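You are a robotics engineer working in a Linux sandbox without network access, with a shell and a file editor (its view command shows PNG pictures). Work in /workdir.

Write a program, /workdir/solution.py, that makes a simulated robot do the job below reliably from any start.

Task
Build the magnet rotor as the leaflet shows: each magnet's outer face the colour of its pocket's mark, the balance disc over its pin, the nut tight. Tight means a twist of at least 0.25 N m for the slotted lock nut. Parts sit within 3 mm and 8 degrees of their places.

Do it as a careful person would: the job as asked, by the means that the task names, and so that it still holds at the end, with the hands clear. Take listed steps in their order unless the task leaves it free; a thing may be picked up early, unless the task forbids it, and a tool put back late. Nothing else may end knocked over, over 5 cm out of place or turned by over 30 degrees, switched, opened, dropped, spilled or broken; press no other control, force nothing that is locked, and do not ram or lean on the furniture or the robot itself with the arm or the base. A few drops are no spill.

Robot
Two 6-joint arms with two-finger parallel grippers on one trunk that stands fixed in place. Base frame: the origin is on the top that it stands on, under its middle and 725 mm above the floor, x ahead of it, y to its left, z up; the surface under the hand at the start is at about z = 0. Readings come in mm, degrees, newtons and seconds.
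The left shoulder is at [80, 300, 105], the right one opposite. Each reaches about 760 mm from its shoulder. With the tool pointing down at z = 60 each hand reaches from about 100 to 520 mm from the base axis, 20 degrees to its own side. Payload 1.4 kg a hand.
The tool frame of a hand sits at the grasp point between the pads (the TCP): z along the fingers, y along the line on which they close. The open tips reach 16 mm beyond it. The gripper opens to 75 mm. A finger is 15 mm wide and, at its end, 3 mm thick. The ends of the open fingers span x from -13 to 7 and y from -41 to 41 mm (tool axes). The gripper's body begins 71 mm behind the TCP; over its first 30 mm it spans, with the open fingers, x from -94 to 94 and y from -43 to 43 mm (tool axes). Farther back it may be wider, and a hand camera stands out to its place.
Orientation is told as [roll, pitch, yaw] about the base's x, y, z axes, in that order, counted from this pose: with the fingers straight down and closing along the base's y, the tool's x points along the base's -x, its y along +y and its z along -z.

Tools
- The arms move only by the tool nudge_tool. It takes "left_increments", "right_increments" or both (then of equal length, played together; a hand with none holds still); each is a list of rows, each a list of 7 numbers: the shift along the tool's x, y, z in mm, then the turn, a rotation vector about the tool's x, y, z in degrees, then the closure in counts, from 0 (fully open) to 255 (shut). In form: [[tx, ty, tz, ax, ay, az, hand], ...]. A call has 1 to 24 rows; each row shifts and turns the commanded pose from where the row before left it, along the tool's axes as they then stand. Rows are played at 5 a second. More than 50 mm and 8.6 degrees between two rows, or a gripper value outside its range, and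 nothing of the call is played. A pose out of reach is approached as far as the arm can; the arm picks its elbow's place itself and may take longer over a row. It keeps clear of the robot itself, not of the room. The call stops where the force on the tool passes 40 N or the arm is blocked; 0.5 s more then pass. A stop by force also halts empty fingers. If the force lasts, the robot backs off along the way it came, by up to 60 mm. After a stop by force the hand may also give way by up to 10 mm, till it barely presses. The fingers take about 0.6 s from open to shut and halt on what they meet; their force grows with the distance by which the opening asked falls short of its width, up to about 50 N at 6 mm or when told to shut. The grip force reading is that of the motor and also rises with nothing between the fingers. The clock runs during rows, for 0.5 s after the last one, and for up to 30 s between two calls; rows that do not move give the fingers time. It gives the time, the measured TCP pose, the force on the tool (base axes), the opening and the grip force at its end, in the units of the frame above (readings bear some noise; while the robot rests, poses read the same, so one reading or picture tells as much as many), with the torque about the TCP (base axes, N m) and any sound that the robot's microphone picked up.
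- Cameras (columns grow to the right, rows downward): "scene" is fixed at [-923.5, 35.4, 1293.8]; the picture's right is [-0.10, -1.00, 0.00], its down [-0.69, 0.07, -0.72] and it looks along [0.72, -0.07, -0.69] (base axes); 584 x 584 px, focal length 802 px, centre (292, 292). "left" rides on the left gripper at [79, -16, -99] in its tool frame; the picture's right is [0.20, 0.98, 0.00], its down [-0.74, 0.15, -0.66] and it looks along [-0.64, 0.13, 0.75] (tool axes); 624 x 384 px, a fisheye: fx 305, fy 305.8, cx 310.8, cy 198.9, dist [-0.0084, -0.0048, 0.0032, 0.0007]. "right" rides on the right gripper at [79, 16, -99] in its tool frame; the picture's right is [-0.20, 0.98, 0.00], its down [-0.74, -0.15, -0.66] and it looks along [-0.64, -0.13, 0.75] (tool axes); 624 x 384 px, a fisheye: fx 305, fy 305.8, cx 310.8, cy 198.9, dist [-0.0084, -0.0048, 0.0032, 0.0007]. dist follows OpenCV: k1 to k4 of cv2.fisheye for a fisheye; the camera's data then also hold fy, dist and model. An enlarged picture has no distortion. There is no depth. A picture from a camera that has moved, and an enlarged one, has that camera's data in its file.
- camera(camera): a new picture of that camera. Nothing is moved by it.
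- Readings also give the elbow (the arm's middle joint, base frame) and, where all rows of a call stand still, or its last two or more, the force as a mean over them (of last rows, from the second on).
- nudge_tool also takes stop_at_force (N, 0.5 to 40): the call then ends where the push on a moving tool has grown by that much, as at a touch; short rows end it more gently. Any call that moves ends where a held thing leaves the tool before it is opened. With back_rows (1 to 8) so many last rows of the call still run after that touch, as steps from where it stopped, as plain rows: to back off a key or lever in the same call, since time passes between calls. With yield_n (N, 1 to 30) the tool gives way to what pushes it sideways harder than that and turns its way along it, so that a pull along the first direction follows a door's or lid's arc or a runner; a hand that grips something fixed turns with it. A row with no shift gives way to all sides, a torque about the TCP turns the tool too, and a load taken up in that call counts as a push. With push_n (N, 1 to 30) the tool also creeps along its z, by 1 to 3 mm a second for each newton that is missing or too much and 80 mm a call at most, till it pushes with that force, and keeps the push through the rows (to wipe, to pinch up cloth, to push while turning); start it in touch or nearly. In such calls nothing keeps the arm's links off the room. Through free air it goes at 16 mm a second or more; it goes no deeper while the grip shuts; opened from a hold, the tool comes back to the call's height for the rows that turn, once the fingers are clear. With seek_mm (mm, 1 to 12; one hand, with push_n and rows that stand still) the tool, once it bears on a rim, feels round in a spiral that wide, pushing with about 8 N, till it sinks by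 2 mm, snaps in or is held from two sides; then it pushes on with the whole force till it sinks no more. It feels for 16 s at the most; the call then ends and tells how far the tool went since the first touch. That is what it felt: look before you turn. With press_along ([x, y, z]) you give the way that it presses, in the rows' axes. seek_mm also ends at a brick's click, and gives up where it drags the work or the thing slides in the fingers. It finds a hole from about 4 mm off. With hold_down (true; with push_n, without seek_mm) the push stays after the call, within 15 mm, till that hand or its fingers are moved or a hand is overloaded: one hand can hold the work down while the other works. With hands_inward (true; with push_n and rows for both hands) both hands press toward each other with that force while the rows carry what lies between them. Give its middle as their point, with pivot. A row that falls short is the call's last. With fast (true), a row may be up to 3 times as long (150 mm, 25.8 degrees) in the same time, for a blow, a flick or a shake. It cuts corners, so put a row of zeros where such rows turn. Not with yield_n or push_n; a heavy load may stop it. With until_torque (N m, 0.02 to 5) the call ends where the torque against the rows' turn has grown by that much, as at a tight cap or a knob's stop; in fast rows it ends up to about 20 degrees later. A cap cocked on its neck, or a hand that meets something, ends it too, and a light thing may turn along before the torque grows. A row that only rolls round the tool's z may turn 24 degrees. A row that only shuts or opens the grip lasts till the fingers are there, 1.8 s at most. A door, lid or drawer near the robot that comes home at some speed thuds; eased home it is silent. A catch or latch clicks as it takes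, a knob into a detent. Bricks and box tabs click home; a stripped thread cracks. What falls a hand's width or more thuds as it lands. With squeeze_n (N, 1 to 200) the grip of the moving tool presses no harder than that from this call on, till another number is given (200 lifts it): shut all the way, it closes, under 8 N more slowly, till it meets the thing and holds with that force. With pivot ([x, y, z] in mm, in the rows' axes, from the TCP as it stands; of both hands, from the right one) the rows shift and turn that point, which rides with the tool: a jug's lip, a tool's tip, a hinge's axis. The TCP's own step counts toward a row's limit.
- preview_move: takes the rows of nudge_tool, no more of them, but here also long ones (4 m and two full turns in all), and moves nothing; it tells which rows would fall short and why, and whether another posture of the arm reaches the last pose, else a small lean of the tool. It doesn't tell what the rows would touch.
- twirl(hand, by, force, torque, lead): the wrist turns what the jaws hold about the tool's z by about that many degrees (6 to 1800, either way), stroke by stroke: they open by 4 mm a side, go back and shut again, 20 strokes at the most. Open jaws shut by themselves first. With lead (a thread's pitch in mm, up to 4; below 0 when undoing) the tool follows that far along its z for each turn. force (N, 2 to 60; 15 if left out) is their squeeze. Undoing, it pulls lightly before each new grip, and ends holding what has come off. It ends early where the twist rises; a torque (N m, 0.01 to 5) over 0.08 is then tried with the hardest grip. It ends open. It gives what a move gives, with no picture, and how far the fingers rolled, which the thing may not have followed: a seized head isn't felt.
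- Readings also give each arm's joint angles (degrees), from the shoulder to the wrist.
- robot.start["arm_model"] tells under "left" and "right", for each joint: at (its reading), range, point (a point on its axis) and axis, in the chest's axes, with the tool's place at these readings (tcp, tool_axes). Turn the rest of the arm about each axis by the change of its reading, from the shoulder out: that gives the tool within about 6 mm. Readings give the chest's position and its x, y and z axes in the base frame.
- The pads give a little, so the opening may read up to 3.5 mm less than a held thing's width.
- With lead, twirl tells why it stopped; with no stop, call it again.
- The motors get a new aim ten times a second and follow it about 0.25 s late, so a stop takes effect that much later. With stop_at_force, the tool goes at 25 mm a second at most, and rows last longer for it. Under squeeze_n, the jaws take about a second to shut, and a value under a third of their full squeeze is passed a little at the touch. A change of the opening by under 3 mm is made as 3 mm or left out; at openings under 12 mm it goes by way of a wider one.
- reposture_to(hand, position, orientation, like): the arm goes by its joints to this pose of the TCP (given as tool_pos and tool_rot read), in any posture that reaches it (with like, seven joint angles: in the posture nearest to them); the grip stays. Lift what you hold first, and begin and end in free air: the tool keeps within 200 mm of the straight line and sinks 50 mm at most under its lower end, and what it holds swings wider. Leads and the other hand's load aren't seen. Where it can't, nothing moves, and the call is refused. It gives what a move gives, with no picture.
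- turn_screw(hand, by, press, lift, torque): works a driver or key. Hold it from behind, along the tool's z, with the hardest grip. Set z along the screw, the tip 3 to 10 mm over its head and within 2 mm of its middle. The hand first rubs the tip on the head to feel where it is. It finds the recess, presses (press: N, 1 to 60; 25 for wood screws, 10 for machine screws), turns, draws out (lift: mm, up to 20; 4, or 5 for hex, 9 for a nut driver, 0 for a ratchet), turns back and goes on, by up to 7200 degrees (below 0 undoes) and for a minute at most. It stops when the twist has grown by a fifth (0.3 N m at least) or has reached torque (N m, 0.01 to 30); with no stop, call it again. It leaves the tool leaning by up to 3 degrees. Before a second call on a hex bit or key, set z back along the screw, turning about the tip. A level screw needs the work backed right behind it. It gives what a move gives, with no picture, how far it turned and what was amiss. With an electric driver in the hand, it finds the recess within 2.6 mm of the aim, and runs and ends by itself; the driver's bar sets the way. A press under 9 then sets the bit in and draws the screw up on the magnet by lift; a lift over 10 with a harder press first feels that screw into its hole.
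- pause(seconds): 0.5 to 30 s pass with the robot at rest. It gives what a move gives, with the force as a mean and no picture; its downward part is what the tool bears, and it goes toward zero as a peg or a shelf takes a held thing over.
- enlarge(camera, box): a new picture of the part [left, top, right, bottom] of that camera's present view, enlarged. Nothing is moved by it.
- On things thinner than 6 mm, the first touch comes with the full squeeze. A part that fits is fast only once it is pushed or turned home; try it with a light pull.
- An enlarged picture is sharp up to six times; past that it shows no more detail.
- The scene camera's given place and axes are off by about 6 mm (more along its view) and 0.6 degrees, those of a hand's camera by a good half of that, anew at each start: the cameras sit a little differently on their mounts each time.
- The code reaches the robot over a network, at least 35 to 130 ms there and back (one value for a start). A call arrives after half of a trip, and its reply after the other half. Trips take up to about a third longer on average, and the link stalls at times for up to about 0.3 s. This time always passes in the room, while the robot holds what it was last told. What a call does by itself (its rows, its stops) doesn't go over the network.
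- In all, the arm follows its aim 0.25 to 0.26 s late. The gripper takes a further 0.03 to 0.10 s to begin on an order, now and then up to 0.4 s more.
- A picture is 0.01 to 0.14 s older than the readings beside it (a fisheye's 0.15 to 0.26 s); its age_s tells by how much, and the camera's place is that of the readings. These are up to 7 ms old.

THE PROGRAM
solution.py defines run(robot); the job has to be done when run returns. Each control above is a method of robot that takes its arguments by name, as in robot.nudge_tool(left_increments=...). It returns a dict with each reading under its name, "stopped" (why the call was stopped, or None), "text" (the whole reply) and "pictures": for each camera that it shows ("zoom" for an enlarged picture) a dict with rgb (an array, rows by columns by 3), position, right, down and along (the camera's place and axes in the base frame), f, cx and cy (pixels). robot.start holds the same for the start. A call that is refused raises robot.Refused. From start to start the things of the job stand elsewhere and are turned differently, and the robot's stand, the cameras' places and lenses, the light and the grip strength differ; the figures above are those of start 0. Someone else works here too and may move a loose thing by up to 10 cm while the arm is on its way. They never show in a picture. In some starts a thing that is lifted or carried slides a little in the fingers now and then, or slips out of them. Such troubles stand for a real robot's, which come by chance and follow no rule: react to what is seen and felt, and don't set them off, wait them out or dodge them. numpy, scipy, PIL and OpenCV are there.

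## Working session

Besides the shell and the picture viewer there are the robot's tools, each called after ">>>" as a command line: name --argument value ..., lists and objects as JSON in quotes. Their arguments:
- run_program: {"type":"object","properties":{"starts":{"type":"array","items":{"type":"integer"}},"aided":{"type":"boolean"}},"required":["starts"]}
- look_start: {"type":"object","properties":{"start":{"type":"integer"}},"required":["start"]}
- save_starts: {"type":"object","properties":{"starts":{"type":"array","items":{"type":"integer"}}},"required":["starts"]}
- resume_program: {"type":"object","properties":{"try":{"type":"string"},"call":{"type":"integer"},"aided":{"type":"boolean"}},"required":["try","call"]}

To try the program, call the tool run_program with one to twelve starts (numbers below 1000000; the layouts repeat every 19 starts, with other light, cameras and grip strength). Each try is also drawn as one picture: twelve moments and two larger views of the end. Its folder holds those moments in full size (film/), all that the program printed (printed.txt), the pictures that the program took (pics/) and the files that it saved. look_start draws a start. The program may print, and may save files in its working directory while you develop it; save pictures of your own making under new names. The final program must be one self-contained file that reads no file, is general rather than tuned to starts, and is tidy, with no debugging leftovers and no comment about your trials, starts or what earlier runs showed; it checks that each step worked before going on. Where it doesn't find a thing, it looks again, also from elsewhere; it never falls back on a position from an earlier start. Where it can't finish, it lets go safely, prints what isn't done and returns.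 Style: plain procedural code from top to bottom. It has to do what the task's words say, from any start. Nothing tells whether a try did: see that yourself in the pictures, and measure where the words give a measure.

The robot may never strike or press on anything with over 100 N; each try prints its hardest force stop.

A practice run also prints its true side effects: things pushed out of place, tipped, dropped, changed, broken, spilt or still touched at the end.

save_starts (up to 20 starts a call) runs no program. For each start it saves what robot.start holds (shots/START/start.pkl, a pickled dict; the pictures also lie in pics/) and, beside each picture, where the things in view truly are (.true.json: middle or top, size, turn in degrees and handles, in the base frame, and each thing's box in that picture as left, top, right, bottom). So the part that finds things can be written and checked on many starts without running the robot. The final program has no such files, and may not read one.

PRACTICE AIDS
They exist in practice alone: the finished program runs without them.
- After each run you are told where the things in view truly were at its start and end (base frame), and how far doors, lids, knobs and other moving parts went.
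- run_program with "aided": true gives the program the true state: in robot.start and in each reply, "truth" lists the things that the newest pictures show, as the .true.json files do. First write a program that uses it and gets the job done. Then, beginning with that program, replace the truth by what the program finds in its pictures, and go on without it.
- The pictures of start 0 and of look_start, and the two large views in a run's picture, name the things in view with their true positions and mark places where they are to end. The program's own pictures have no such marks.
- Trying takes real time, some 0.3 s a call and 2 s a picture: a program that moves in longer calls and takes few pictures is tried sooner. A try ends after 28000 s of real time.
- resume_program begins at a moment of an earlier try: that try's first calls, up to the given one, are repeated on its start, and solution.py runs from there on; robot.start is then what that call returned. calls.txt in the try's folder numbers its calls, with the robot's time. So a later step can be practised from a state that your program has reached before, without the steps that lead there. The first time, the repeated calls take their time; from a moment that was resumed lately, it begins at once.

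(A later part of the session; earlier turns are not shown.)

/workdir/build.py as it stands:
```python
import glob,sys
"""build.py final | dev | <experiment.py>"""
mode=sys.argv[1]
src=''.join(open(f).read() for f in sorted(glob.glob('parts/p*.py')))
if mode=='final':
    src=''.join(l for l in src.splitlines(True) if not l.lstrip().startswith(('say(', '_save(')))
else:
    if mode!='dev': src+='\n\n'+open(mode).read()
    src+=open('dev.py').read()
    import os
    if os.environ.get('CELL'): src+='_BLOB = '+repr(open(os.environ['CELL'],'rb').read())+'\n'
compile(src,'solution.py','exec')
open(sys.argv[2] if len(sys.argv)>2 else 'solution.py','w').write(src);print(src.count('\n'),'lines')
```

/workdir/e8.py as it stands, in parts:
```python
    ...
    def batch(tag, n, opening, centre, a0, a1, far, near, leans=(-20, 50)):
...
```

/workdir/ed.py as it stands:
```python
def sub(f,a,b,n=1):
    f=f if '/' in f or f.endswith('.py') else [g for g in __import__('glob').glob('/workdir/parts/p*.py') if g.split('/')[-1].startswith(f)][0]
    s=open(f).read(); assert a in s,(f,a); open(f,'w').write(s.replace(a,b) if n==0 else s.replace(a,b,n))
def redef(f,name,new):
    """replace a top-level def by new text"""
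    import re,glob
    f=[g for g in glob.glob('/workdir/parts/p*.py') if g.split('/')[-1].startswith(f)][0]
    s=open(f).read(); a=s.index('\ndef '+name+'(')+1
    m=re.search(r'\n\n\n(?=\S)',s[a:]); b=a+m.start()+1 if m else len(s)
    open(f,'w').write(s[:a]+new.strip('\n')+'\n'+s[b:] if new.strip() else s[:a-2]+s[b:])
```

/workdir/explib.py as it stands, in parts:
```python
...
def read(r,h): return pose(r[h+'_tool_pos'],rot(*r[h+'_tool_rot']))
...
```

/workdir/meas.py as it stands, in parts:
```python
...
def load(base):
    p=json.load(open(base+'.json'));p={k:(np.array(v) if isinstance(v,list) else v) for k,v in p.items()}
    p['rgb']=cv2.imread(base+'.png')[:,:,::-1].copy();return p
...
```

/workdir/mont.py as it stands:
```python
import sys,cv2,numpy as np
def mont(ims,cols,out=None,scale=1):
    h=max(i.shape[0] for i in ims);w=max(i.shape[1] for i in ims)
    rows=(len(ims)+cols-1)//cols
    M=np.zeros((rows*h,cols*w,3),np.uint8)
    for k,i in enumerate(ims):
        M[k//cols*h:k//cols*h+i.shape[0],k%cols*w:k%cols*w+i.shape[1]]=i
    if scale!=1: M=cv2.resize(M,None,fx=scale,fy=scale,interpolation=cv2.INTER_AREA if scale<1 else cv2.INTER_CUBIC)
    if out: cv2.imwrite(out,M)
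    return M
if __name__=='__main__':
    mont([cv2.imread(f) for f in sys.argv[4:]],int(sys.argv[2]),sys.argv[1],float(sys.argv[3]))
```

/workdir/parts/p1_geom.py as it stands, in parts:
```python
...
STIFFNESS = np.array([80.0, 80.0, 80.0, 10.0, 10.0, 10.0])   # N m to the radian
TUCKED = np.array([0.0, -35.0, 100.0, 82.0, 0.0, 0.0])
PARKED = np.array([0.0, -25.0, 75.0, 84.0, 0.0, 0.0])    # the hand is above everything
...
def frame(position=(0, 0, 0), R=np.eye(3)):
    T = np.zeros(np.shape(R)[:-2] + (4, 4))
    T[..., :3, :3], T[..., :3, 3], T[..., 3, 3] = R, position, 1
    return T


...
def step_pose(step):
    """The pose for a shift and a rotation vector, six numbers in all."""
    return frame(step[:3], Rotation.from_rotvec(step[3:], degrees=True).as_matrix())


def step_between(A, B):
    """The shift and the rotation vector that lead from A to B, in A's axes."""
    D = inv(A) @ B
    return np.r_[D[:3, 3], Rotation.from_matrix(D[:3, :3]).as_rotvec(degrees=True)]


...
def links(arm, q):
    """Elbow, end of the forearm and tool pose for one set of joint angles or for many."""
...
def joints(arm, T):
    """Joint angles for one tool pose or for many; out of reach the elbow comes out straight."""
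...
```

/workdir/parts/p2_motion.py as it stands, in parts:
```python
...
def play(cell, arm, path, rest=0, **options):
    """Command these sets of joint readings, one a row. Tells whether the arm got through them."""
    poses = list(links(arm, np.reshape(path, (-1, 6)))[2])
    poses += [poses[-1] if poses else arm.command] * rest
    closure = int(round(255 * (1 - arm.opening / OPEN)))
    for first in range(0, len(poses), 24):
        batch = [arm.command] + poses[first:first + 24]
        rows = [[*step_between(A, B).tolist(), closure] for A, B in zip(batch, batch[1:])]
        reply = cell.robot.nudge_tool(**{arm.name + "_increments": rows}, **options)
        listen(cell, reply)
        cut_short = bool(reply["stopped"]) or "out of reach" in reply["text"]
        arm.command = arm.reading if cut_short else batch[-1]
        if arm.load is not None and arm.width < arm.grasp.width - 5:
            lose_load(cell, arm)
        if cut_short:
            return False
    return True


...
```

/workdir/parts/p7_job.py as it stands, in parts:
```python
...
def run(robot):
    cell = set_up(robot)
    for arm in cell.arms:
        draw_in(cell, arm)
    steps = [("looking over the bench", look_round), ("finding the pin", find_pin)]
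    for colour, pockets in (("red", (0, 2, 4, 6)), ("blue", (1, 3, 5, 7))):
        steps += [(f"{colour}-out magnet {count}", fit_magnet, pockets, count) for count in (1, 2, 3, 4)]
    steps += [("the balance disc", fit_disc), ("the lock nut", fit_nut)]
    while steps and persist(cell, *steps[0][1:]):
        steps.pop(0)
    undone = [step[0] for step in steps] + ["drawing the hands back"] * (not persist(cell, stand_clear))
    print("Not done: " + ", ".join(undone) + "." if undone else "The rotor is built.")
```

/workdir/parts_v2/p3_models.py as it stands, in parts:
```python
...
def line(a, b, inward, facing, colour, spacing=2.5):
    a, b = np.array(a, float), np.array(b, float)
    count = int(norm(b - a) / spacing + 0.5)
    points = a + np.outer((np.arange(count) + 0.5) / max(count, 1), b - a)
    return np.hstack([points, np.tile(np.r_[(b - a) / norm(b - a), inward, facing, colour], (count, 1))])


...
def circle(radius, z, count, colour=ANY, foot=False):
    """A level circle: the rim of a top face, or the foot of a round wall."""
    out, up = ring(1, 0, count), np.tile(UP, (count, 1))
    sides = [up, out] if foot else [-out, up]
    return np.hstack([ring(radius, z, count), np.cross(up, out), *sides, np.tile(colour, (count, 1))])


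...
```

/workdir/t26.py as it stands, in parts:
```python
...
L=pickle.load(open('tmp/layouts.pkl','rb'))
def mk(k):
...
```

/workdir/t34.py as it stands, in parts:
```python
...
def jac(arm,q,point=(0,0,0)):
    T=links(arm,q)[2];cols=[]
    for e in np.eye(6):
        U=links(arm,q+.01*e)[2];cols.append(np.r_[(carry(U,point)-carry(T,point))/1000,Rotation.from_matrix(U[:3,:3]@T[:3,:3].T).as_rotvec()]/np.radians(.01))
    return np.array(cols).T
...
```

```bash
cd /workdir && cat > t37.py <<'EOF'
from t26 import *
cell=mk(0)
for run,a,b in (('runs/026_start10',614,621),('runs/028_start55',675,682),('runs/028_start62',573,580)):
    log,fits,moves=pickle.load(open(run+'/dev.pkl','rb'))[:3]
    print(run)
    for m in moves:
        if a<=m[0]<=b: print(m[0],'cmd-read',m[5]-m[6],'read',m[6],'moved',m[6]-m[3],links(cell.arms[m[1]=='right'],m[6])[2][:3,3])
EOF
python t37.py; grep -A12 -B14 "sits badly" runs/028_start49/dev.txt | cut -c1-220;  grep -A14 -B24 "sticks in" runs/028_start55/dev.txt | cut -c1-220
```

```text
runs/026_start10
615 cmd-read [-0.28 -1.39  3.49 -2.15  0.5   0.07] read [26.76  7.24 90.7  78.64 14.22 79.02] moved [-0.36 -0.08  0.39 -0.65  0.04  0.26] [ 337.7 -161.1  146.6]
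616 cmd-read [-0.26 -1.32  3.23 -2.15  0.48  0.28] read [26.48  6.48 92.26 77.64 14.39 79.15] moved [-0.28 -0.76  1.56 -1.    0.17  0.12] [ 336.2 -163.   143.5]
617 cmd-read [-0.19 -1.23  3.21 -2.08  0.47  0.38] read [26.44  6.47 92.28 77.57 14.38 79.27] moved [-0.04 -0.01  0.02 -0.07 -0.01  0.12] [ 336.6 -163.1  143.5]
618 cmd-read [-0.11 -1.19  3.25 -2.13  0.33  0.15] read [26.42  6.52 92.24 77.62 14.5  79.59] moved [-0.02  0.05 -0.04  0.05  0.12  0.32] [ 336.7 -162.8  143.4]
619 cmd-read [-0.05 -1.05  3.1  -1.92 -0.27 -0.42] read [26.45  6.42 92.39 77.41 13.95 78.95] moved [ 0.02 -0.11  0.15 -0.2  -0.55 -0.63] [ 337.1 -164.2  143.3]
620 cmd-read [-0.05 -0.27  3.23 -2.03  0.42 -0.06] read [26.51  6.92 92.27 77.52 14.04 79.01] moved [ 0.06  0.51 -0.13  0.11  0.09  0.06] [ 337.2 -163.5  141.3]
621 cmd-read [ 0.01 -0.78  3.17 -1.98  0.35 -0.04] read [26.44  6.83 92.33 77.47 14.44 79.34] moved [-0.06 -0.09  0.06 -0.05  0.4   0.32] [ 337.  -162.7  141.5]
runs/028_start55
676 cmd-read [ 1.21  0.5  -0.59 -0.92 -0.52 -1.  ] read [-31.11   6.43  94.19  75.74  20.07  71.96] moved [ 0.01  0.37 -0.31 -0.4  -0.43  0.04] [328.9 158.5 136.2]
677 cmd-read [ 1.53 -0.28  0.45 -1.2  -0.63 -1.41] read [-31.03   6.42  94.19  75.63  20.14  71.95] moved [ 0.08 -0.01 -0.   -0.11  0.07 -0.02] [329.6 158.8 136.3]
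678 cmd-read [ 1.52 -0.56  0.58 -1.15 -0.67 -1.39] read [-31.02   6.38  94.29  75.3   20.06  71.66] moved [ 0.01 -0.05  0.1  -0.33 -0.08 -0.29] [330.2 158.3 136.1]
679 cmd-read [ 1.48 -0.71  0.61 -1.05 -0.36 -1.41] read [-30.98   6.26  94.37  75.26  19.72  71.67] moved [ 0.04 -0.12  0.09 -0.05 -0.34  0.02] [329.6 157.7 136.2]
680 cmd-read [ 1.39 -0.3   0.22 -0.76  0.34 -1.23] read [-30.89   5.69  94.8   75.07  20.25  71.5 ] moved [ 0.09 -0.57  0.42 -0.19  0.53 -0.17] [329.5 160.2 137.3]
681 cmd-read [ 1.4   0.51 -0.53 -0.57 -0.22 -1.23] read [-30.9    6.23  94.39  76.19  20.03  71.54] moved [-0.    0.54 -0.4   1.13 -0.21  0.04] [326.7 161.1 136.3]
682 cmd-read [ 1.39  0.   -0.36 -1.16 -0.27 -1.25] read [-30.89   6.14  94.23  75.95  20.08  71.55] moved [ 0.01 -0.1  -0.16 -0.24  0.04  0.02] [328.2 160.4 137.5]
runs/028_start62
573 cmd-read [ 0.29 -0.61  1.44 -1.54 -0.36  0.07] read [-5.03 46.37 55.34 48.05 16.57 25.62] moved [ 0.31 -0.27  5.73 -5.45 -1.15  0.23] [ 609.6 -319.1   69.9]
574 cmd-read [ 0.31 -0.46  1.63 -1.56 -0.42 -0.02] read [-5.05 46.37 59.88 43.19 16.63 25.71] moved [-0.02  0.    4.54 -4.86  0.06  0.09] [ 610.8 -319.3   50.4]
575 cmd-read [ 0.3  -0.72  1.26 -1.27 -0.33 -0.46] read [-5.11 46.23 61.55 42.23 16.6  25.59] moved [-0.06 -0.14  1.67 -0.96 -0.03 -0.12] [ 607.7 -319.6   43.3]
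576 cmd-read [ 0.24 -0.94  0.29 -0.7  -0.17 -0.4 ] read [-5.06 46.2  60.18 43.13 16.52 25.49] moved [ 0.06 -0.03 -1.37  0.9  -0.08 -0.1 ] [ 609.9 -319.4   50.3]
577 cmd-read [ 0.26 -0.96  0.78 -0.72  0.02 -0.35] read [-5.14 45.99 60.77 42.53 17.23 25.5 ] moved [-0.09 -0.21  0.59 -0.6   0.71  0.01] [ 610.  -318.2   50. ]
578 cmd-read [ 0.16 -0.61  0.23 -0.3  -0.35 -0.28] read [-5.02 45.62 61.81 42.1  16.82 25.47] moved [ 0.12 -0.36  1.05 -0.43 -0.41 -0.03] [ 607.7 -318.    47.6]
579 cmd-read [ 0.22  0.65  0.04 -0.19 -0.33 -0.21] read [-5.28 46.06 60.43 42.63 16.67 25.47] moved [-0.26  0.44 -1.39  0.53 -0.15  0.01] [ 610.9 -321.2   50.9]
580 cmd-read [ 0.2   0.59  0.67 -0.43 -0.15 -0.04] read [-5.02 46.03 60.63 42.26 16.5  25.37] moved [ 0.26 -0.03  0.2  -0.37 -0.17 -0.1 ] [ 611.6 -319.2   50.5]
[114 199] travel left [-61.3 -11.8 123.1  43.8  17.8  39. ] [ 3.4  1.2  1.1 -2.   0.6 -1.7] [-3.1  2.  -2.   0.5  0.   2.8]
[115 199] fit 66 q 0.86 n 182 [-0.7  0.1 -0.6 -0.1 -0.2 -0.3]
[115 199] slots [np.float64(0.0), np.float64(-0.46153846153846156), np.float64(1.0), np.float64(-0.7647058823529411)]
[116 201] float [-1.2  0.4  0.4 -0.5 -0.3 -0.3] [ 0.3 -2.   1.8 -0.7 -5.3 -3.8] [0 1 1 1 0 0]
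[118 204] grip [-0.4 -0.6  1.   0.2  0.  -0.4] width 25.30
[119 206] float [2.2 0.1 2.  0.1 0.6 0.1] [-2.1 -2.8 -2.7  1.5  5.8  1.3] [0 1 1 1 0 0]
[120 207] float [-0.1  0.5 -0.2  0.1 -0.1  0.1] [-1.   1.8 -1.2  0.9  0.9  2.3] [0 0 0 0 0 0]
[121 211] travel left [-62.2  35.8  47.6  66.4   7.1  16.8] [-1.3  2.4 -2.9  2.7 -0.5 -1.1] [ 1.2 -0.2 -4.1 -1.8  0.   1.4]
[122 213] travel left [-62.2  35.8  47.6  66.4   7.1  16.8] [-1.1 -0.5  1.6 -1.7  0.6 -1.1] [  1.2   5.5 -14.3   5.2   0.    1.4]
[123 213] fit 67 q 0.49 n 86 [ 0.2  0.2  0.  -0.7  0.   0.2]
[123 213] fit 68 q 0.44 n 93 [-1.5 -0.2  0.7  0.4  4.1  0.2]
[123 213] slid? 0.49 [ 0.2  0.2  0.  -0.7  0.   0.2] 0.44 [ 5.  -0.2 -5.4  0.4 -4.9  0.2]
[123 213] fit 69 q 0.93 n 237 [-0.1 -0.1  0.8 -0.5 -0.1 -0.1]
[123 213] line up [-2.6 -1.4 27.  -0.3 -0.9  0.2] [ 0.  0.  0. -0. -0.  0.] [([305.0, -132.0, 152.0], 135.0, 1, [129.0, 174.0])]
[123 213] SETBACK the magnet sits badly in the fingers
[125 220] travel left [-68.   32.9  72.1  61.2 -28.8 -62.7] [-1.3  0.9 -0.5 -0.5 -0.8 -1.2] [  1.2   5.5 -12.5   3.2   0.    1.4]
[126 220] fit 70 q 0.73 n 88 [ 0.3  0.2  0.1 -0.8 -0.2  0.1]
[127 222] float [-2.   0.7 -0.7 -0.1 -0.2 -0.2] [ 0.6 -1.   4.7 -1.2  1.3 -4.1] [0 1 1 1 0 0]
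[128 225] put down [-2.6 -1.6  0.2 -0.2  0.4  0.3] [([190.0, -138.0, 22.0], 45.0, 1, [0.0, 45.0])]
[131 230] pairs [(0, 1, 49), (1, 5, 43), (2, 7, 43), (3, 3, 50), (4, 2, 74), (5, 0, 42)]
[131 230] fetch 31.00 22.00 22.00
[131 230] pick magnet left [ 191.  -139.2    0. ] lean 30 width 26.00
[132 232] travel left [-68.2  33.5  68.8  63.8 -28.8 -62.4] [-1.3 -1.9  0.4  0.5  0.6 -0.6] [ 1.2  2.  -2.  -3.   0.   1.4]
[133 232] fit 71 q 0.80 n 122 [ 0.4 -0.  -0.8 -0.2  0.1 -3.2]
[134 234] float [-0.5  1.3  0.4 -0.2 -0.2  0.2] [-0.4 -0.6  0.2  3.3  1.5  0.7] [0 0 1 1 0 0]
[141 242] grip [-0.1 -0.3  0.1 -0.1  0.2  0. ] width 25.20
[142 244] float [ 2.2  0.8  2.6 -0.1  0.3  0.3] [ 0.1 -0.6 -6.1  6.7 -2.8  2.5] [0 1 1 1 0 0]
[327 469] float [-0.6 -0.3  2.3  0.2 -0.1 -0.2] [ 0.3  0.9 -6.5  7.4 -0.5 -2.6] [0 1 1 1 0 0]
[328 472] travel left [-19.4   4.1  93.1  79.  -13.6 107.4] [ 2.   1.6  0.5 -0.7 -0.6  1.6] [ 0.7 -2.5 -1.3 -1.  -4.  -2.3]
[329 472] fit 132 q 0.15 n 66 [ 0.2  0.1  0.  -0.5  0.1 -0. ]
[329 472] fit 133 q 0.72 n 60 [-0.9 -0.  -0.2  0.3 -1.4 -0.1]
[329 472] slid? 0.15 [ 0.2  0.1  0.  -0.5  0.1 -0. ] 0.72 [ 1.1 -0.  -5.2  0.3 -1.4 -0.1]
[329 472] fit 134 q 0.93 n 132 [ 0.3  0.6 -0.6  0.2  0.5  0.4]
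[329 472] line up [-0.9  2.  32.8 -0.8 -1.3 -0.6] [0. 0. 0. 0. 0. 0.] [([330.0, 120.0, 150.0], 90.0, 1, [128.0, 173.0])]
[330 475] float [ 3.3  2.3 -3.  -0.3  1.2  0.1] [-0.5  3.8  0.3 -2.9 12.2  1.3] [1 0 1 1 1 0]
[331 476] float [ 2.7  2.2 -2.8 -0.1  0.9  0.2] [ 0.2  4.6 -0.4 -2.   8.8  1.2] [0 0 0 0 1 0]
[332 478] float [ 1.5 -0.2 -1.6  0.5  0.5  0.5] [ 0.   4.2 -2.   4.9  3.2  2.9] [0 0 0 0 1 0]
[338 482] fit 135 q 0.98 n 61 [-0.2 -0.1  0.1  0.4 -1.3  0.1]
[338 482] fit 136 q 0.90 n 126 [-0.3 -0.2 -0.7  0.   0.2  0.2]
[338 482] line up [-0.9 -0.8 -0.  -0.5 -1.1 -0.1] [ 1.1 -0.4 -0.2 -0.4 -1.3  0. ] [([332.0, 120.0, 118.0], 90.0, 2, [95.0, 140.0])]
[345 489] fit 137 q 0.95 n 61 [-0.1 -0.2  0.1  0.7 -0.5  0.2]
[345 489] fit 138 q 0.92 n 120 [-0.1  0.1 -0.7  0.2  0.2 -0. ]
[345 489] line up [-1.3 -1.2  0.7 -0.5  1.2 -0.1] [ 0.5 -0.7 -0.1 -0.7 -0.5  0. ] [([333.0, 120.0, 118.0], 90.0, 4, [96.0, 141.0])]
[352 496] fit 139 q 0.97 n 61 [-0.1 -0.2  0.1  0.7 -0.4  0.2]
[352 496] fit 140 q 0.91 n 125 [ 0.1  0.1 -0.8  0.1  0.1 -0. ]
[352 496] line up [-1.5 -1.3  0.5 -0.4  0.3 -0.1] [ 0.4 -0.8 -0.1 -0.7 -0.4  0.1] [([333.0, 120.0, 118.0], 90.0, 3, [95.0, 141.0])]
[359 505] enter 0 [0. 0. 0.] [-2.5 -2.1 -7.7 -0.4  1.  -0. ]
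[360 505] fit 141 q 0.77 n 39 [-0.   0.  -0.   0.1  0.  -0. ]
[360 505] fit 142 q 0.85 n 118 [ 0.1 -0.7 -1.  -0.2  0.3 -0. ]
[360 505]   seen [-2.4 -0.9 -7.6  0.3  1.   0. ] [([333.0, 120.0, 106.0], 90.0, 4, [84.0, 129.0])]
[361 508] deep 5 [-4.  -0.2 10.  -0.5  1.2 -0.3]
[361 508] SETBACK the magnet sticks in its pocket
[364 520] travel left [ -75.7  -18.6  136.2   59.5   16.4 -105.8] [ 0.4 -0.2  0.8 -0.7 -0.9 -2.7] [ 1.6 -1.2 -1.  -3.3 12.9 -1.3]
[365 520] fit 143 q 0.95 n 62 [-0.1 -0.2  0.1  0.8  0.1  0.2]
[366 522] float [ 0.9 -1.3 -1.   0.2  0.8  0.7] [ 3.2  3.9 -2.6 -2.2 -8.3  4. ] [0 1 1 1 1 1]
[367 525] put down [-7.4  0.5  8.9  0.1  2.9 -0.2] [([194.0, 123.0, 22.0], -179.0, 5, [0.0, 45.0])]
[370 530] pairs [(0, 7, 42), (1, 1, 42), (2, 5, 77)]
[370 530] fetch 31.00 26.50 26.50
[370 530] pick magnet left [200.4 115.3   0. ] lean -20 width 26.00
[371 532] travel left [ -76.4  -18.8  134.2   61.4   20.1 -105.1] [ 0.3  0.3  1.9 -2.2  1.3  1.5] [ 0.7  6.9 -7.4  4.8 -4.  -2.3]
[372 532] fit 144 q 0.99 n 122 [-0.6 -0.8  4.   0.3 -0.3 -6.4]
[373 534] float [-1.4  0.8  1.1  0.5 -0.1  0.2] [ 3.6 -8.   2.3 -1.  -0.8 -4. ] [0 0 1 1 0 0]
[375 537] grip [-0.8  0.4  0.5  0.5 -0.   0.4] width 25.20
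[376 539] float [-1.2 -1.1  0.8  0.7 -0.2  0.7] [ 1.3 -3.9  0.8 -5.3  0.4  3.4] [0 1 1 1 0 0]
[378 549] travel left [-16.5   2.6  96.8  76.  -18.6 105.4] [ 0.9 -0.5  0.9 -1.1 -0.5  1.4] [ 0.7  6.9 -3.7  0.1 -3.9 -1.5]
[379 549] fit 145 q 0.88 n 65 [ 0.8  0.1  0.2 -0.1 -0.2 -0.1]
```

```bash
cd /workdir && grep -nE "^\[(66[0-9]|67[0-9]|68[0-9]|69[0-9]) " runs/028_start55/dev.txt | cut -c1-200; python - <<'EOF'
import pickle
log,fits,moves=pickle.load(open('/workdir/runs/028_start55/dev.pkl','rb'))[:3]
for c,n,k,r in log:
    if 664<=c<=684 and n=='nudge_tool': print(c,r['left_force'],r['left_moment'],r['left_width'],r['left_tool_pos'],r['left_tool_rot'])
EOF
python mont.py tmp/m.png 2 1 runs/028_start55/fit233.jpg runs/028_start55/fit235.jpg
```

```text
586:[666 1014] grip [ 3.2 -0.6 -0.2 -0.1 -0.   0.8] width 37.10
587:[667 1018] swept 28.76 -0.02 [-3.6 -1.6  1.4] [([332.0, 163.0, 125.0], -77.0, 0, [118.0, 131.0])]
588:[668 1020] swept 57.79 -0.02 [-2.7  1.4  1.2] [([332.0, 163.0, 124.0], -106.0, 0, [118.0, 131.0])]
589:[669 1024] swept 86.22 -0.02 [-2.3  2.3  1.1] [([332.0, 163.0, 124.0], -135.0, 0, [118.0, 131.0])]
590:[670 1027] swept 115.69 -0.02 [1.2 0.1 1.1] [([332.0, 163.0, 124.0], -165.0, 0, [118.0, 131.0])]
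591:[671 1030] swept 145.23 -0.02 [-0.4 -4.5  1.1] [([332.0, 163.0, 124.0], 166.0, 0, [118.0, 131.0])]
592:[675 1038] fit 234 q 0.91 n 159 [ 0.1 -0.1  0.3  0.2 -0.2 -0. ]
593:[675 1038] fit 235 q 0.87 n 101 [-0.1 -0.2  0.1 -0.4  0.6  0. ]
594:[675 1038] on shaft lock nut 0.87 [  0.2   0.1  18.1  -0.9  -0.3 150. ] [([332.0, 163.0, 124.0], 166.0, 0, [118.0, 131.0])]
595:[682 1046] grip [ 4.2  0.4 -2.1 -0.1  0.1  0.9] width 51.80
596:[683 1047] SETBACK the fingers did not close on the lock nut
597:[684 1049] stroke left 15 220 360
598:[685 1052] travel left [-27.1   8.   85.4  83.1  14.8  69. ] [ 6.7  0.7  1.1 -1.8 -1.  -2.2] [-0.5  3.4 -1.6 -0.3  1.7 -2.2]
599:[686 1054] travel left [-27.1   8.   85.4  83.1  14.8  69. ] [ 2.3 -1.3  0.6 -1.  -0.8 -1.6] [10.3  3.4 -1.6 -3.   1.7 -5.4]
600:[687 1054] fit 236 q 0.89 n 152 [-0.2 -0.6  0.   0.1  0.1  0.3]
601:[687 1054] fit 237 q 0.86 n 102 [-0.1 -0.   0.3 -0.5  0.8 -0. ]
602:[687 1054] on shaft lock nut 0.86 [  0.1  -0.   18.3  -1.3  -0.4 150. ] [([332.0, 163.0, 124.0], 166.0, 0, [118.0, 131.0])]
603:[691 1059] grip [ 0.8  0.5 -0.3 -0.2  0.1 -0.1] width 36.70
604:[692 1062] swept 27.55 0.12 [-1.3  0.2  0.9] [([332.0, 163.0, 124.0], 138.0, 0, [117.0, 130.0])]
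605:[693 1065] swept 55.61 0.12 [-2.3  0.9  0.8] [([332.0, 163.0, 124.0], 110.0, 0, [117.0, 130.0])]
606:[694 1068] swept 83.79 0.12 [-1.2  1.4  1.1] [([332.0, 163.0, 124.0], 82.0, 0, [117.0, 130.0])]
607:[695 1072] swept 111.65 0.12 [ 0.2 -0.4  0.9] [([332.0, 163.0, 124.0], 54.0, 0, [117.0, 130.0])]
608:[696 1075] swept 138.80 0.12 [ 0.3 -3.   2.2] [([332.0, 163.0, 124.0], 27.0, 0, [117.0, 130.0])]
664 [-2.3, 0.3, -2.3] [-0.04, 0.03, -0.01] 51.8 [329.9, 161.3, 136.4] [2.8, -20.3, 41.2]
665 [-0.2, 0.5, -1.1] [0.01, -0.01, 0.05] 51.8 [329.8, 160.8, 136.7] [2.8, -20.3, 41.0]
666 [-0.5, 0.9, -0.3] [0.19, 0.08, -0.02] 37.1 [329.5, 161.1, 136.8] [2.9, -20.2, 41.0]
667 [2.7, -1.5, 2.5] [-0.36, -0.16, 0.14] 37.1 [328.0, 163.3, 136.2] [2.8, -19.2, 13.0]
668 [2.6, -0.9, 4.1] [-0.27, 0.14, 0.12] 37.1 [328.6, 165.7, 135.7] [2.3, -18.1, -15.8]
669 [-2.7, 3.5, 0.3] [-0.23, 0.23, 0.11] 37.1 [330.6, 167.8, 135.6] [1.6, -17.4, -44.0]
670 [-3.6, 2.0, 0.1] [0.12, 0.01, 0.11] 37.1 [333.6, 168.7, 135.7] [0.9, -16.8, -73.3]
671 [-2.5, 2.8, -0.5] [-0.04, -0.45, 0.11] 37.1 [336.4, 167.9, 136.0] [-0.5, -16.8, -102.5]
672 [-1.4, 1.1, -0.8] [0.07, -0.06, -0.02] 51.8 [334.2, 163.0, 136.4] [-0.9, -18.6, -102.5]
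673 [-4.3, 5.9, -4.1] [-0.08, -0.01, -0.08] 51.8 [327.4, 161.7, 136.3] [3.6, -20.4, 34.1]
674 [-3.0, 3.1, -3.0] [-0.05, -0.02, -0.04] 51.8 [326.8, 161.2, 136.8] [3.3, -20.5, 40.8]
676 [-0.8, 0.2, -0.8] [0.04, 0.04, 0.03] 51.8 [328.9, 158.5, 136.2] [2.8, -20.2, 41.0]
677 [1.6, -2.3, 1.0] [0.05, 0.03, 0.04] 51.8 [329.6, 158.8, 136.3] [2.7, -20.3, 41.1]
678 [2.7, -2.4, 0.7] [0.02, 0.0, 0.08] 51.8 [330.2, 158.3, 136.1] [2.5, -20.3, 40.9]
679 [0.7, -0.8, -0.4] [0.03, -0.04, 0.04] 51.8 [329.6, 157.7, 136.2] [2.3, -20.0, 41.0]
680 [4.2, -3.7, 2.0] [-0.06, 0.05, 0.04] 51.8 [329.5, 160.2, 137.3] [2.2, -20.6, 41.0]
681 [-3.8, 2.3, -2.4] [-0.02, -0.04, 0.01] 51.8 [326.7, 161.1, 136.3] [3.4, -20.0, 40.6]
682 [-2.7, 1.5, -2.8] [0.07, 0.0, 0.01] 51.8 [328.2, 160.4, 137.5] [2.9, -20.2, 40.8]
683 [-2.2, 1.5, -2.1] [0.03, 0.03, 0.0] 51.8 [328.3, 160.4, 137.5] [2.9, -20.2, 40.8]
684 [-2.8, 2.7, -3.3] [-0.01, -0.07, -0.02] 51.8 [325.2, 159.6, 181.7] [4.0, -19.8, 39.8]
```

View /workdir/tmp/m.png

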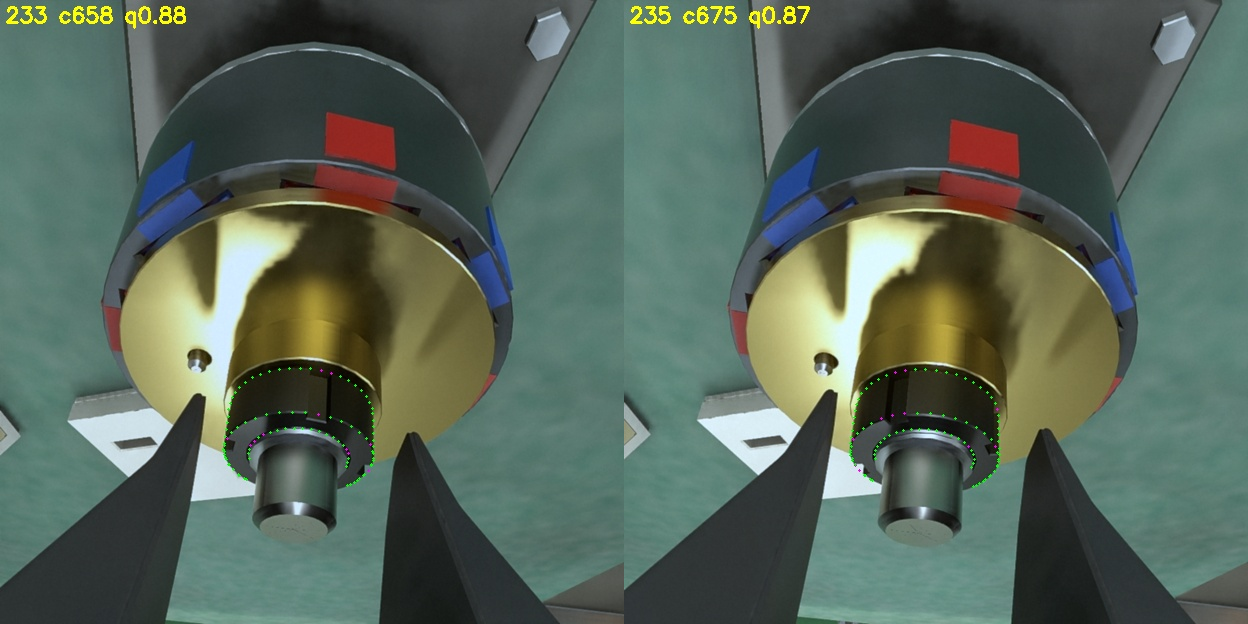

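```bash
cd /workdir && cat > t38.py <<'EOF'
from t34 import *
import sys
K=np.array([80,80,80,10,10,10.])
ims=[]
for run in sys.argv[1:]:
    log,fits,moves=pickle.load(open(run+'/dev.pkl','rb'))[:3];L={l[0]:l[3] for l in log}
    im=np.full((620,1500,3),255,np.uint8)
    for m in moves:
        if m[0] not in L or m[7]<1: continue
        arm=cell.arms[m[1]=='right'];r=L[m[0]]
        res=m[5]-m[6]+np.degrees(jac(arm,m[6]).T@np.r_[r[m[1]+'_force'],r[m[1]+'_moment']]/K)
        col={None:(0,0,0),'magnet':(0,0,255),'balance disc':(0,160,255),'lock nut':(255,0,0)}[m[8]] if m[1]=='right' else (0,170,0)
        for j in range(6): cv2.circle(im,(2*m[0],int(60+100*j-25*res[j])),1,col,-1)
    for j in range(6): cv2.line(im,(0,60+100*j),(1500,60+100*j),(200,200,200))
    for c in range(0,750,100): cv2.putText(im,str(c),(2*c,615),0,.5,(0,0,0))
    ims.append(im)
cv2.imwrite('tmp/m.png',np.vstack(ims))
EOF
python t38.py runs/026_start10 runs/028_start55
```

```text
(no output)
```

View /workdir/tmp/m.png

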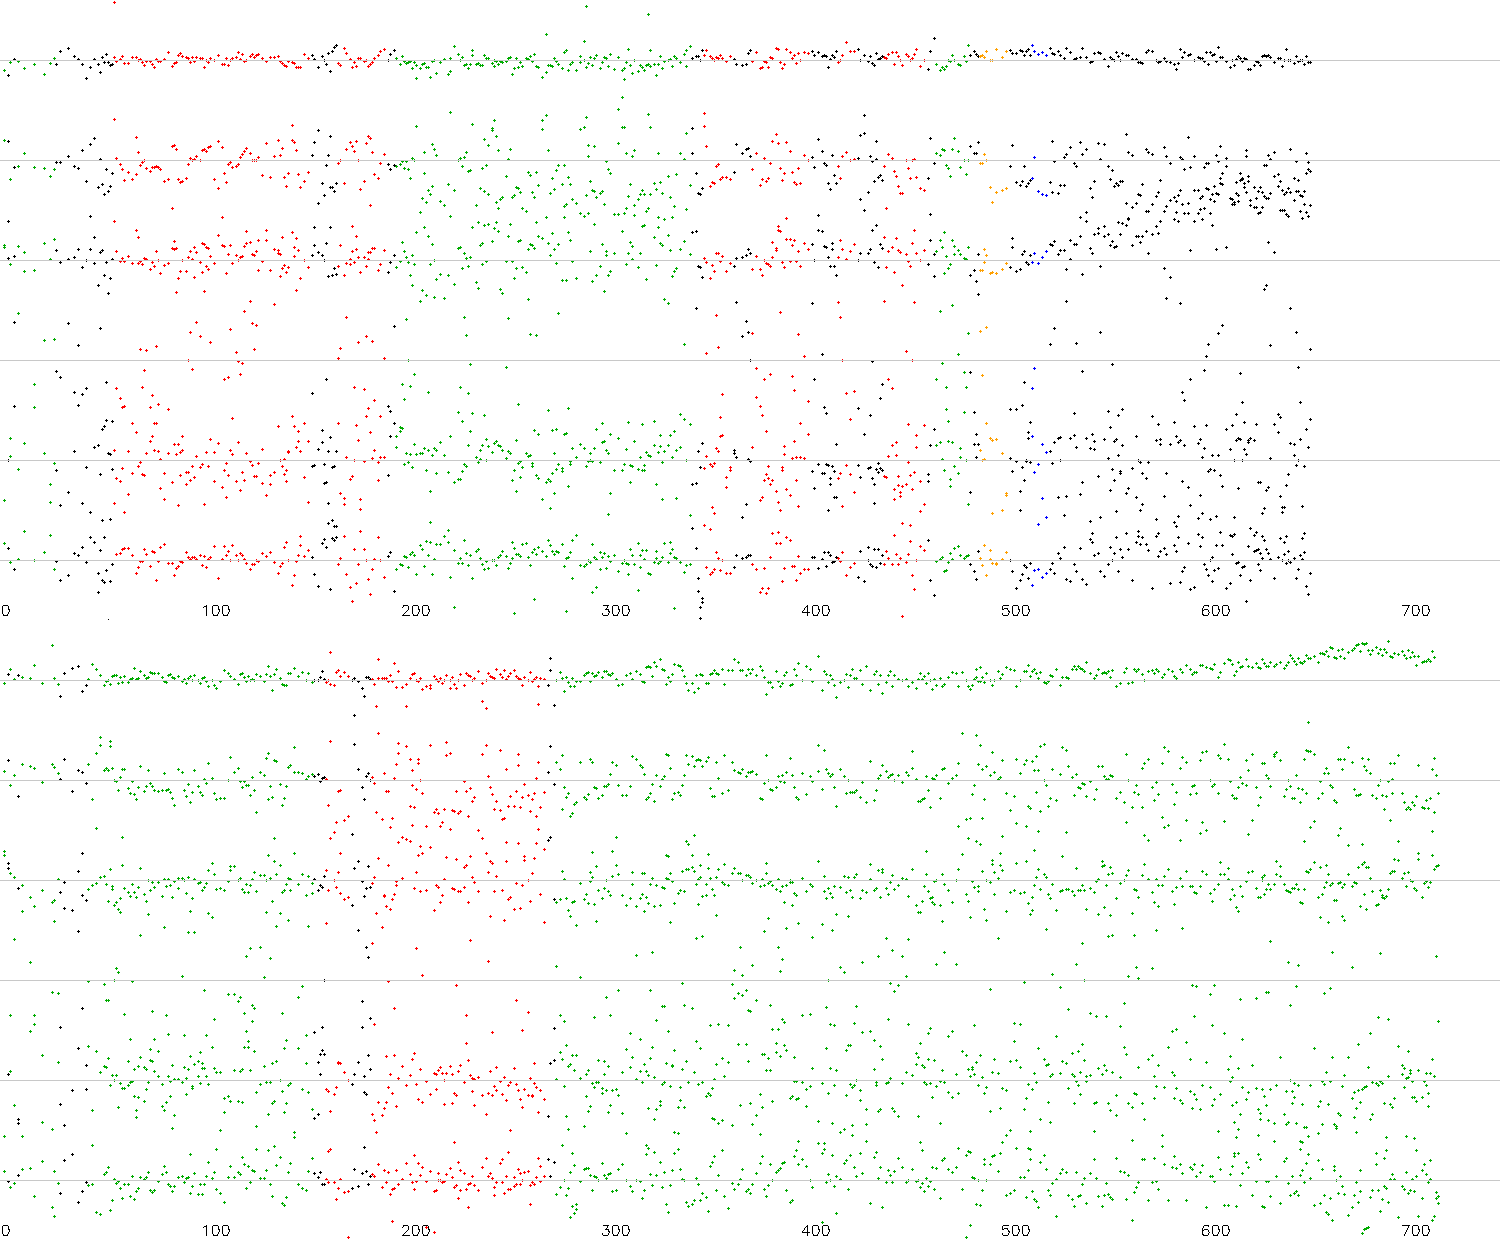

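```bash
cd /workdir && cat > t39.py <<'EOF'
from t34 import *
import sys
for run,side,marks in (('runs/026_start10','right',(500,540,580,620)),('runs/028_start55','left',(500,560,620,680))):
    log,fits,moves=pickle.load(open(run+'/dev.pkl','rb'))[:3];M={m[0]:m for m in moves};arm=cell.arms[side=='right']
    def exact(r): return step_pose(r)
    variants=dict(r1=lambda r:step_pose(r.round(1)),r2=lambda r:step_pose(r.round(2)),
      after=lambda r:step_pose(r*[0,0,0,1,1,1])@frame(r[:3]),
      mid=lambda r:step_pose(r*[0,0,0,.5,.5,.5])@frame(r[:3])@step_pose(r*[0,0,0,.5,.5,.5]))
    for name,f in variants.items():
        A=B=None;s=name
        for c,n,k,r in log:
            if c<marks[0] or side+'_increments' not in k: continue
            if A is None:
                if c not in M: continue
                A=B=links(arm,M[c][2])[2]
            for row in k[side+'_increments']: row=np.array(row[:6]);A=A@exact(row);B=B@f(row)
            if c in marks[1:] or c-1 in marks[1:]: s+=f' {c}:{joints(arm,A)-joints(arm,B)}'
        print(s)
print([r['text'] for c,n,k,r in log if n=='nudge_tool'][-5])
EOF
python t39.py
```

```text
r1 540:[ 0.46 -0.53  0.97 -0.84 -0.55 -0.55] 541:[ 0.46 -0.53  0.97 -0.84 -0.55 -0.55] 580:[ 2.1  -2.9   4.36 -4.29 -3.94 -0.68] 581:[ 2.45 -2.87  4.42 -4.05 -4.44 -0.79] 620:[ 3.33 -4.2   6.58 -6.72 -6.33 -2.46] 621:[ 3.4  -4.27  6.68 -6.77 -6.32 -2.47]
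r2 540:[-0.04 -0.02  0.02 -0.05  0.05  0.07] 541:[-0.04 -0.02  0.02 -0.05  0.05  0.07] 580:[-0.04  0.18 -0.23  0.25  0.08  0.06] 581:[-0.04  0.2  -0.25  0.24  0.09  0.05] 620:[-0.11  0.26 -0.33  0.4   0.18  0.21] 621:[-0.11  0.26 -0.34  0.4   0.18  0.21]
after 540:[-6.36  6.36 -6.36 -1.82  0.26  6.61] 541:[-6.36  6.36 -6.36 -1.82  0.26  6.61] 580:[-6.42  7.29 -6.63  0.97  0.48  6.61] 581:[-6.41  6.15 -5.33 -2.43  0.82  6.56] 620:[-6.42  7.23 -6.35  0.76  0.36  6.62] 621:[-6.47  7.23 -6.28  0.73  0.43  6.67]
mid 540:[-2.98  3.35 -3.47 -0.73  0.15  3.1 ] 541:[-2.98  3.35 -3.47 -0.73  0.15  3.1 ] 580:[-3.01  3.78 -3.59  0.58  0.2   3.1 ] 581:[-3.01  3.24 -2.94 -1.05  0.41  3.08] 620:[-3.01  3.75 -3.45  0.47  0.14  3.11] 621:[-3.03  3.75 -3.41  0.46  0.18  3.13]
r1 560:[-0.28  0.02 -0.27  0.05  0.53 -0.37] 561:[-0.28  0.05 -0.31  0.09  0.52 -0.35] 620:[-0.98 -1.49  1.56 -1.5   2.38  1.69] 621:[-0.98 -1.49  1.56 -1.5   2.38  1.69] 680:[-0.38 -1.2   1.51 -1.4   2.75  3.38] 681:[-0.31 -1.21  1.5  -1.46  2.64  3.37]
r2 560:[ 0.01 -0.09  0.12 -0.14 -0.02 -0.07] 561:[ 0.01 -0.1   0.12 -0.14 -0.03 -0.07] 620:[ 0.03 -0.16  0.22 -0.21 -0.03  0.12] 621:[ 0.03 -0.16  0.22 -0.21 -0.03  0.12] 680:[-0.   -0.19  0.25 -0.25  0.04  0.16] 681:[ 0.   -0.19  0.25 -0.25  0.03  0.15]
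after 560:[-1.49 16.51 -8.33 -7.31  0.48  1.65] 561:[-1.49 16.47 -8.23 -7.36  0.49  1.66] 620:[-10.45  22.72 -16.91  -2.18   1.39  10.98] 621:[-10.45  22.72 -16.91  -2.18   1.39  10.98] 680:[ -9.79  22.89 -16.2   -3.15   1.21  10.34] 681:[ -9.58  22.92 -16.75  -2.81   0.91  10.11]
mid 560:[-0.62  8.29 -4.79 -3.14  0.2   0.69] 561:[-0.62  8.27 -4.73 -3.17  0.2   0.69] 620:[-4.19 11.57 -9.79 -0.29  0.48  4.42] 621:[-4.19 11.57 -9.79 -0.29  0.48  4.42] 680:[-3.91 11.62 -9.42 -0.75  0.41  4.14] 681:[-3.84 11.64 -9.71 -0.56  0.3   4.06]
time: 1104.6
left_tool_pos: [334.1, 165.6, 136.1]
left_tool_rot: [1.9, -14.2, 11.5]
left_force: [4.4, -1.7, 1.9]
left_mean force: [3.52, -2.16, 3.0]
left_moment: [0.07, 0.05, 0.09]
left_width: 51.8
left_gripper_force: 0.1
left_joint angles: [26.7, 5.5, 0.0, 95.3, 69.1, 100.3, 37.6]
left_elbow: [100.0, 279.9, 368.0]
right_tool_pos: [254.7, -297.3, 343.8]
right_tool_rot: [0.7, -45.2, -0.1]
right_force: [0.0, 0.0, 0.0]
right_mean force: [0.03, 0.4, 0.0]
right_moment: [0.04, -0.03, 0.02]
right_width: 17.3
right_gripper_force: 0.0
right_joint angles: [0.4, -26.0, 0.0, 76.6, 84.2, 89.7, 0.4]
right_elbow: [-36.1, -300.9, 342.0]
left joints allow a turn about the tool's z of: [160.0, -80.0]
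chest position: [-0.0, 0.1, 104.9]
chest axes: [[1.0, 0.0, 0.0], [0.0, 1.0, 0.0], [0.0, 0.0, 1.0]]
```

```bash
cd /workdir && python - <<'EOF'
s=open('t39.py').read()
a=s.index("    variants=");b=s.index("    for name,f in")
s=s[:a]+'''    variants=dict(t1=lambda r:step_pose(np.r_[r[:3].round(1),r[3:]]),a1=lambda r:step_pose(np.r_[r[:3],r[3:].round(1)]),
      t1a2=lambda r:step_pose(np.r_[r[:3].round(1),r[3:].round(2)]),f32=lambda r:step_pose(np.float32(r)))
'''+s[b:].replace("if c in marks[1:] or c-1 in marks[1:]","if c in marks[1:]").replace("print([r['text']","#")
exec(s)
EOF
```

```text
t1 540:[ 0.06 -0.09  0.33 -0.22 -0.   -0.07] 580:[-0.15 -0.49  1.62 -1.08  0.01  0.16] 620:[-0.1  -0.82  2.9  -2.05  0.    0.1 ]
a1 540:[ 0.4  -0.43  0.63 -0.62 -0.55 -0.48] 580:[ 2.24 -2.38  2.68 -3.18 -3.94 -0.82] 620:[ 3.36 -3.28  3.54 -4.61 -6.33 -2.49]
t1a2 540:[ 0.03 -0.13  0.36 -0.26  0.04 -0.  ] 580:[-0.21 -0.31  1.41 -0.84  0.09  0.23] 620:[-0.19 -0.56  2.59 -1.68  0.18  0.3 ]
f32 540:[ 0. -0. -0.  0. -0.  0.] 580:[ 0.  0. -0.  0. -0.  0.] 620:[ 0.  0. -0.  0. -0.  0.]
t1 560:[ 0.08  0.05 -0.09 -0.   -0.03 -0.09] 620:[ 0.33  0.1  -0.03 -0.18 -0.03 -0.35] 680:[ 1.05  0.17  0.11 -0.67 -0.09 -1.12]
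a1 560:[-0.37 -0.03 -0.17  0.05  0.55 -0.27] 620:[-1.3  -1.6   1.61 -1.33  2.4   2.03] 680:[-1.39 -1.44  1.43 -0.75  2.82  4.43]
t1a2 560:[ 0.09 -0.05  0.02 -0.13 -0.05 -0.15] 620:[ 0.34 -0.08  0.18 -0.36 -0.06 -0.21] 680:[ 1.02 -0.04  0.37 -0.89 -0.05 -0.93]
f32 560:[ 0.  0. -0. -0. -0. -0.] 620:[-0.  0. -0. -0. -0. -0.] 680:[-0.  0. -0. -0. -0. -0.]
```

```bash
cd /workdir && cat > tmp/edit4.py <<'EOF'
import sys; sys.path.insert(0,'/workdir')
from ed import *
sub('p2','''        batch = [arm.command] + poses[first:first + 24]
        rows = [[*step_between(A, B).tolist(), closure] for A, B in zip(batch, batch[1:])]
''','''        rows, command = [], arm.command
        for T in poses[first:first + 24]:
            step = (step_between(command, T) / ROW_GRAIN).round() * ROW_GRAIN
            rows.append([*step.tolist(), closure])
            command = command @ step_pose(step)
''')
sub('p2','arm.reading if cut_short else batch[-1]','arm.reading if cut_short else command')
sub('p1','''TUCKED =''','''ROW_GRAIN = np.repeat([0.1, 0.01], 3)        # the robot takes a row's shift and turn no finer than this
TUCKED =''')
EOF
python tmp/edit4.py && python build.py dev; grep -A22 -B3 "^\[338 482\] line up" runs/028_start55/dev.txt | head -5; python mont.py tmp/m.png 3 .8 runs/028_start49/fit067.jpg runs/028_start49/fit070.jpg runs/028_start55/fit133.jpg runs/028_start55/fit135.jpg runs/028_start55/fit139.jpg runs/028_start55/fit141.jpg
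```

```text
2042 lines
[332 478] float [ 1.5 -0.2 -1.6  0.5  0.5  0.5] [ 0.   4.2 -2.   4.9  3.2  2.9] [0 0 0 0 1 0]
[338 482] fit 135 q 0.98 n 61 [-0.2 -0.1  0.1  0.4 -1.3  0.1]
[338 482] fit 136 q 0.90 n 126 [-0.3 -0.2 -0.7  0.   0.2  0.2]
[338 482] line up [-0.9 -0.8 -0.  -0.5 -1.1 -0.1] [ 1.1 -0.4 -0.2 -0.4 -1.3  0. ] [([332.0, 120.0, 118.0], 90.0, 2, [95.0, 140.0])]
[345 489] fit 137 q 0.95 n 61 [-0.1 -0.2  0.1  0.7 -0.5  0.2]
```

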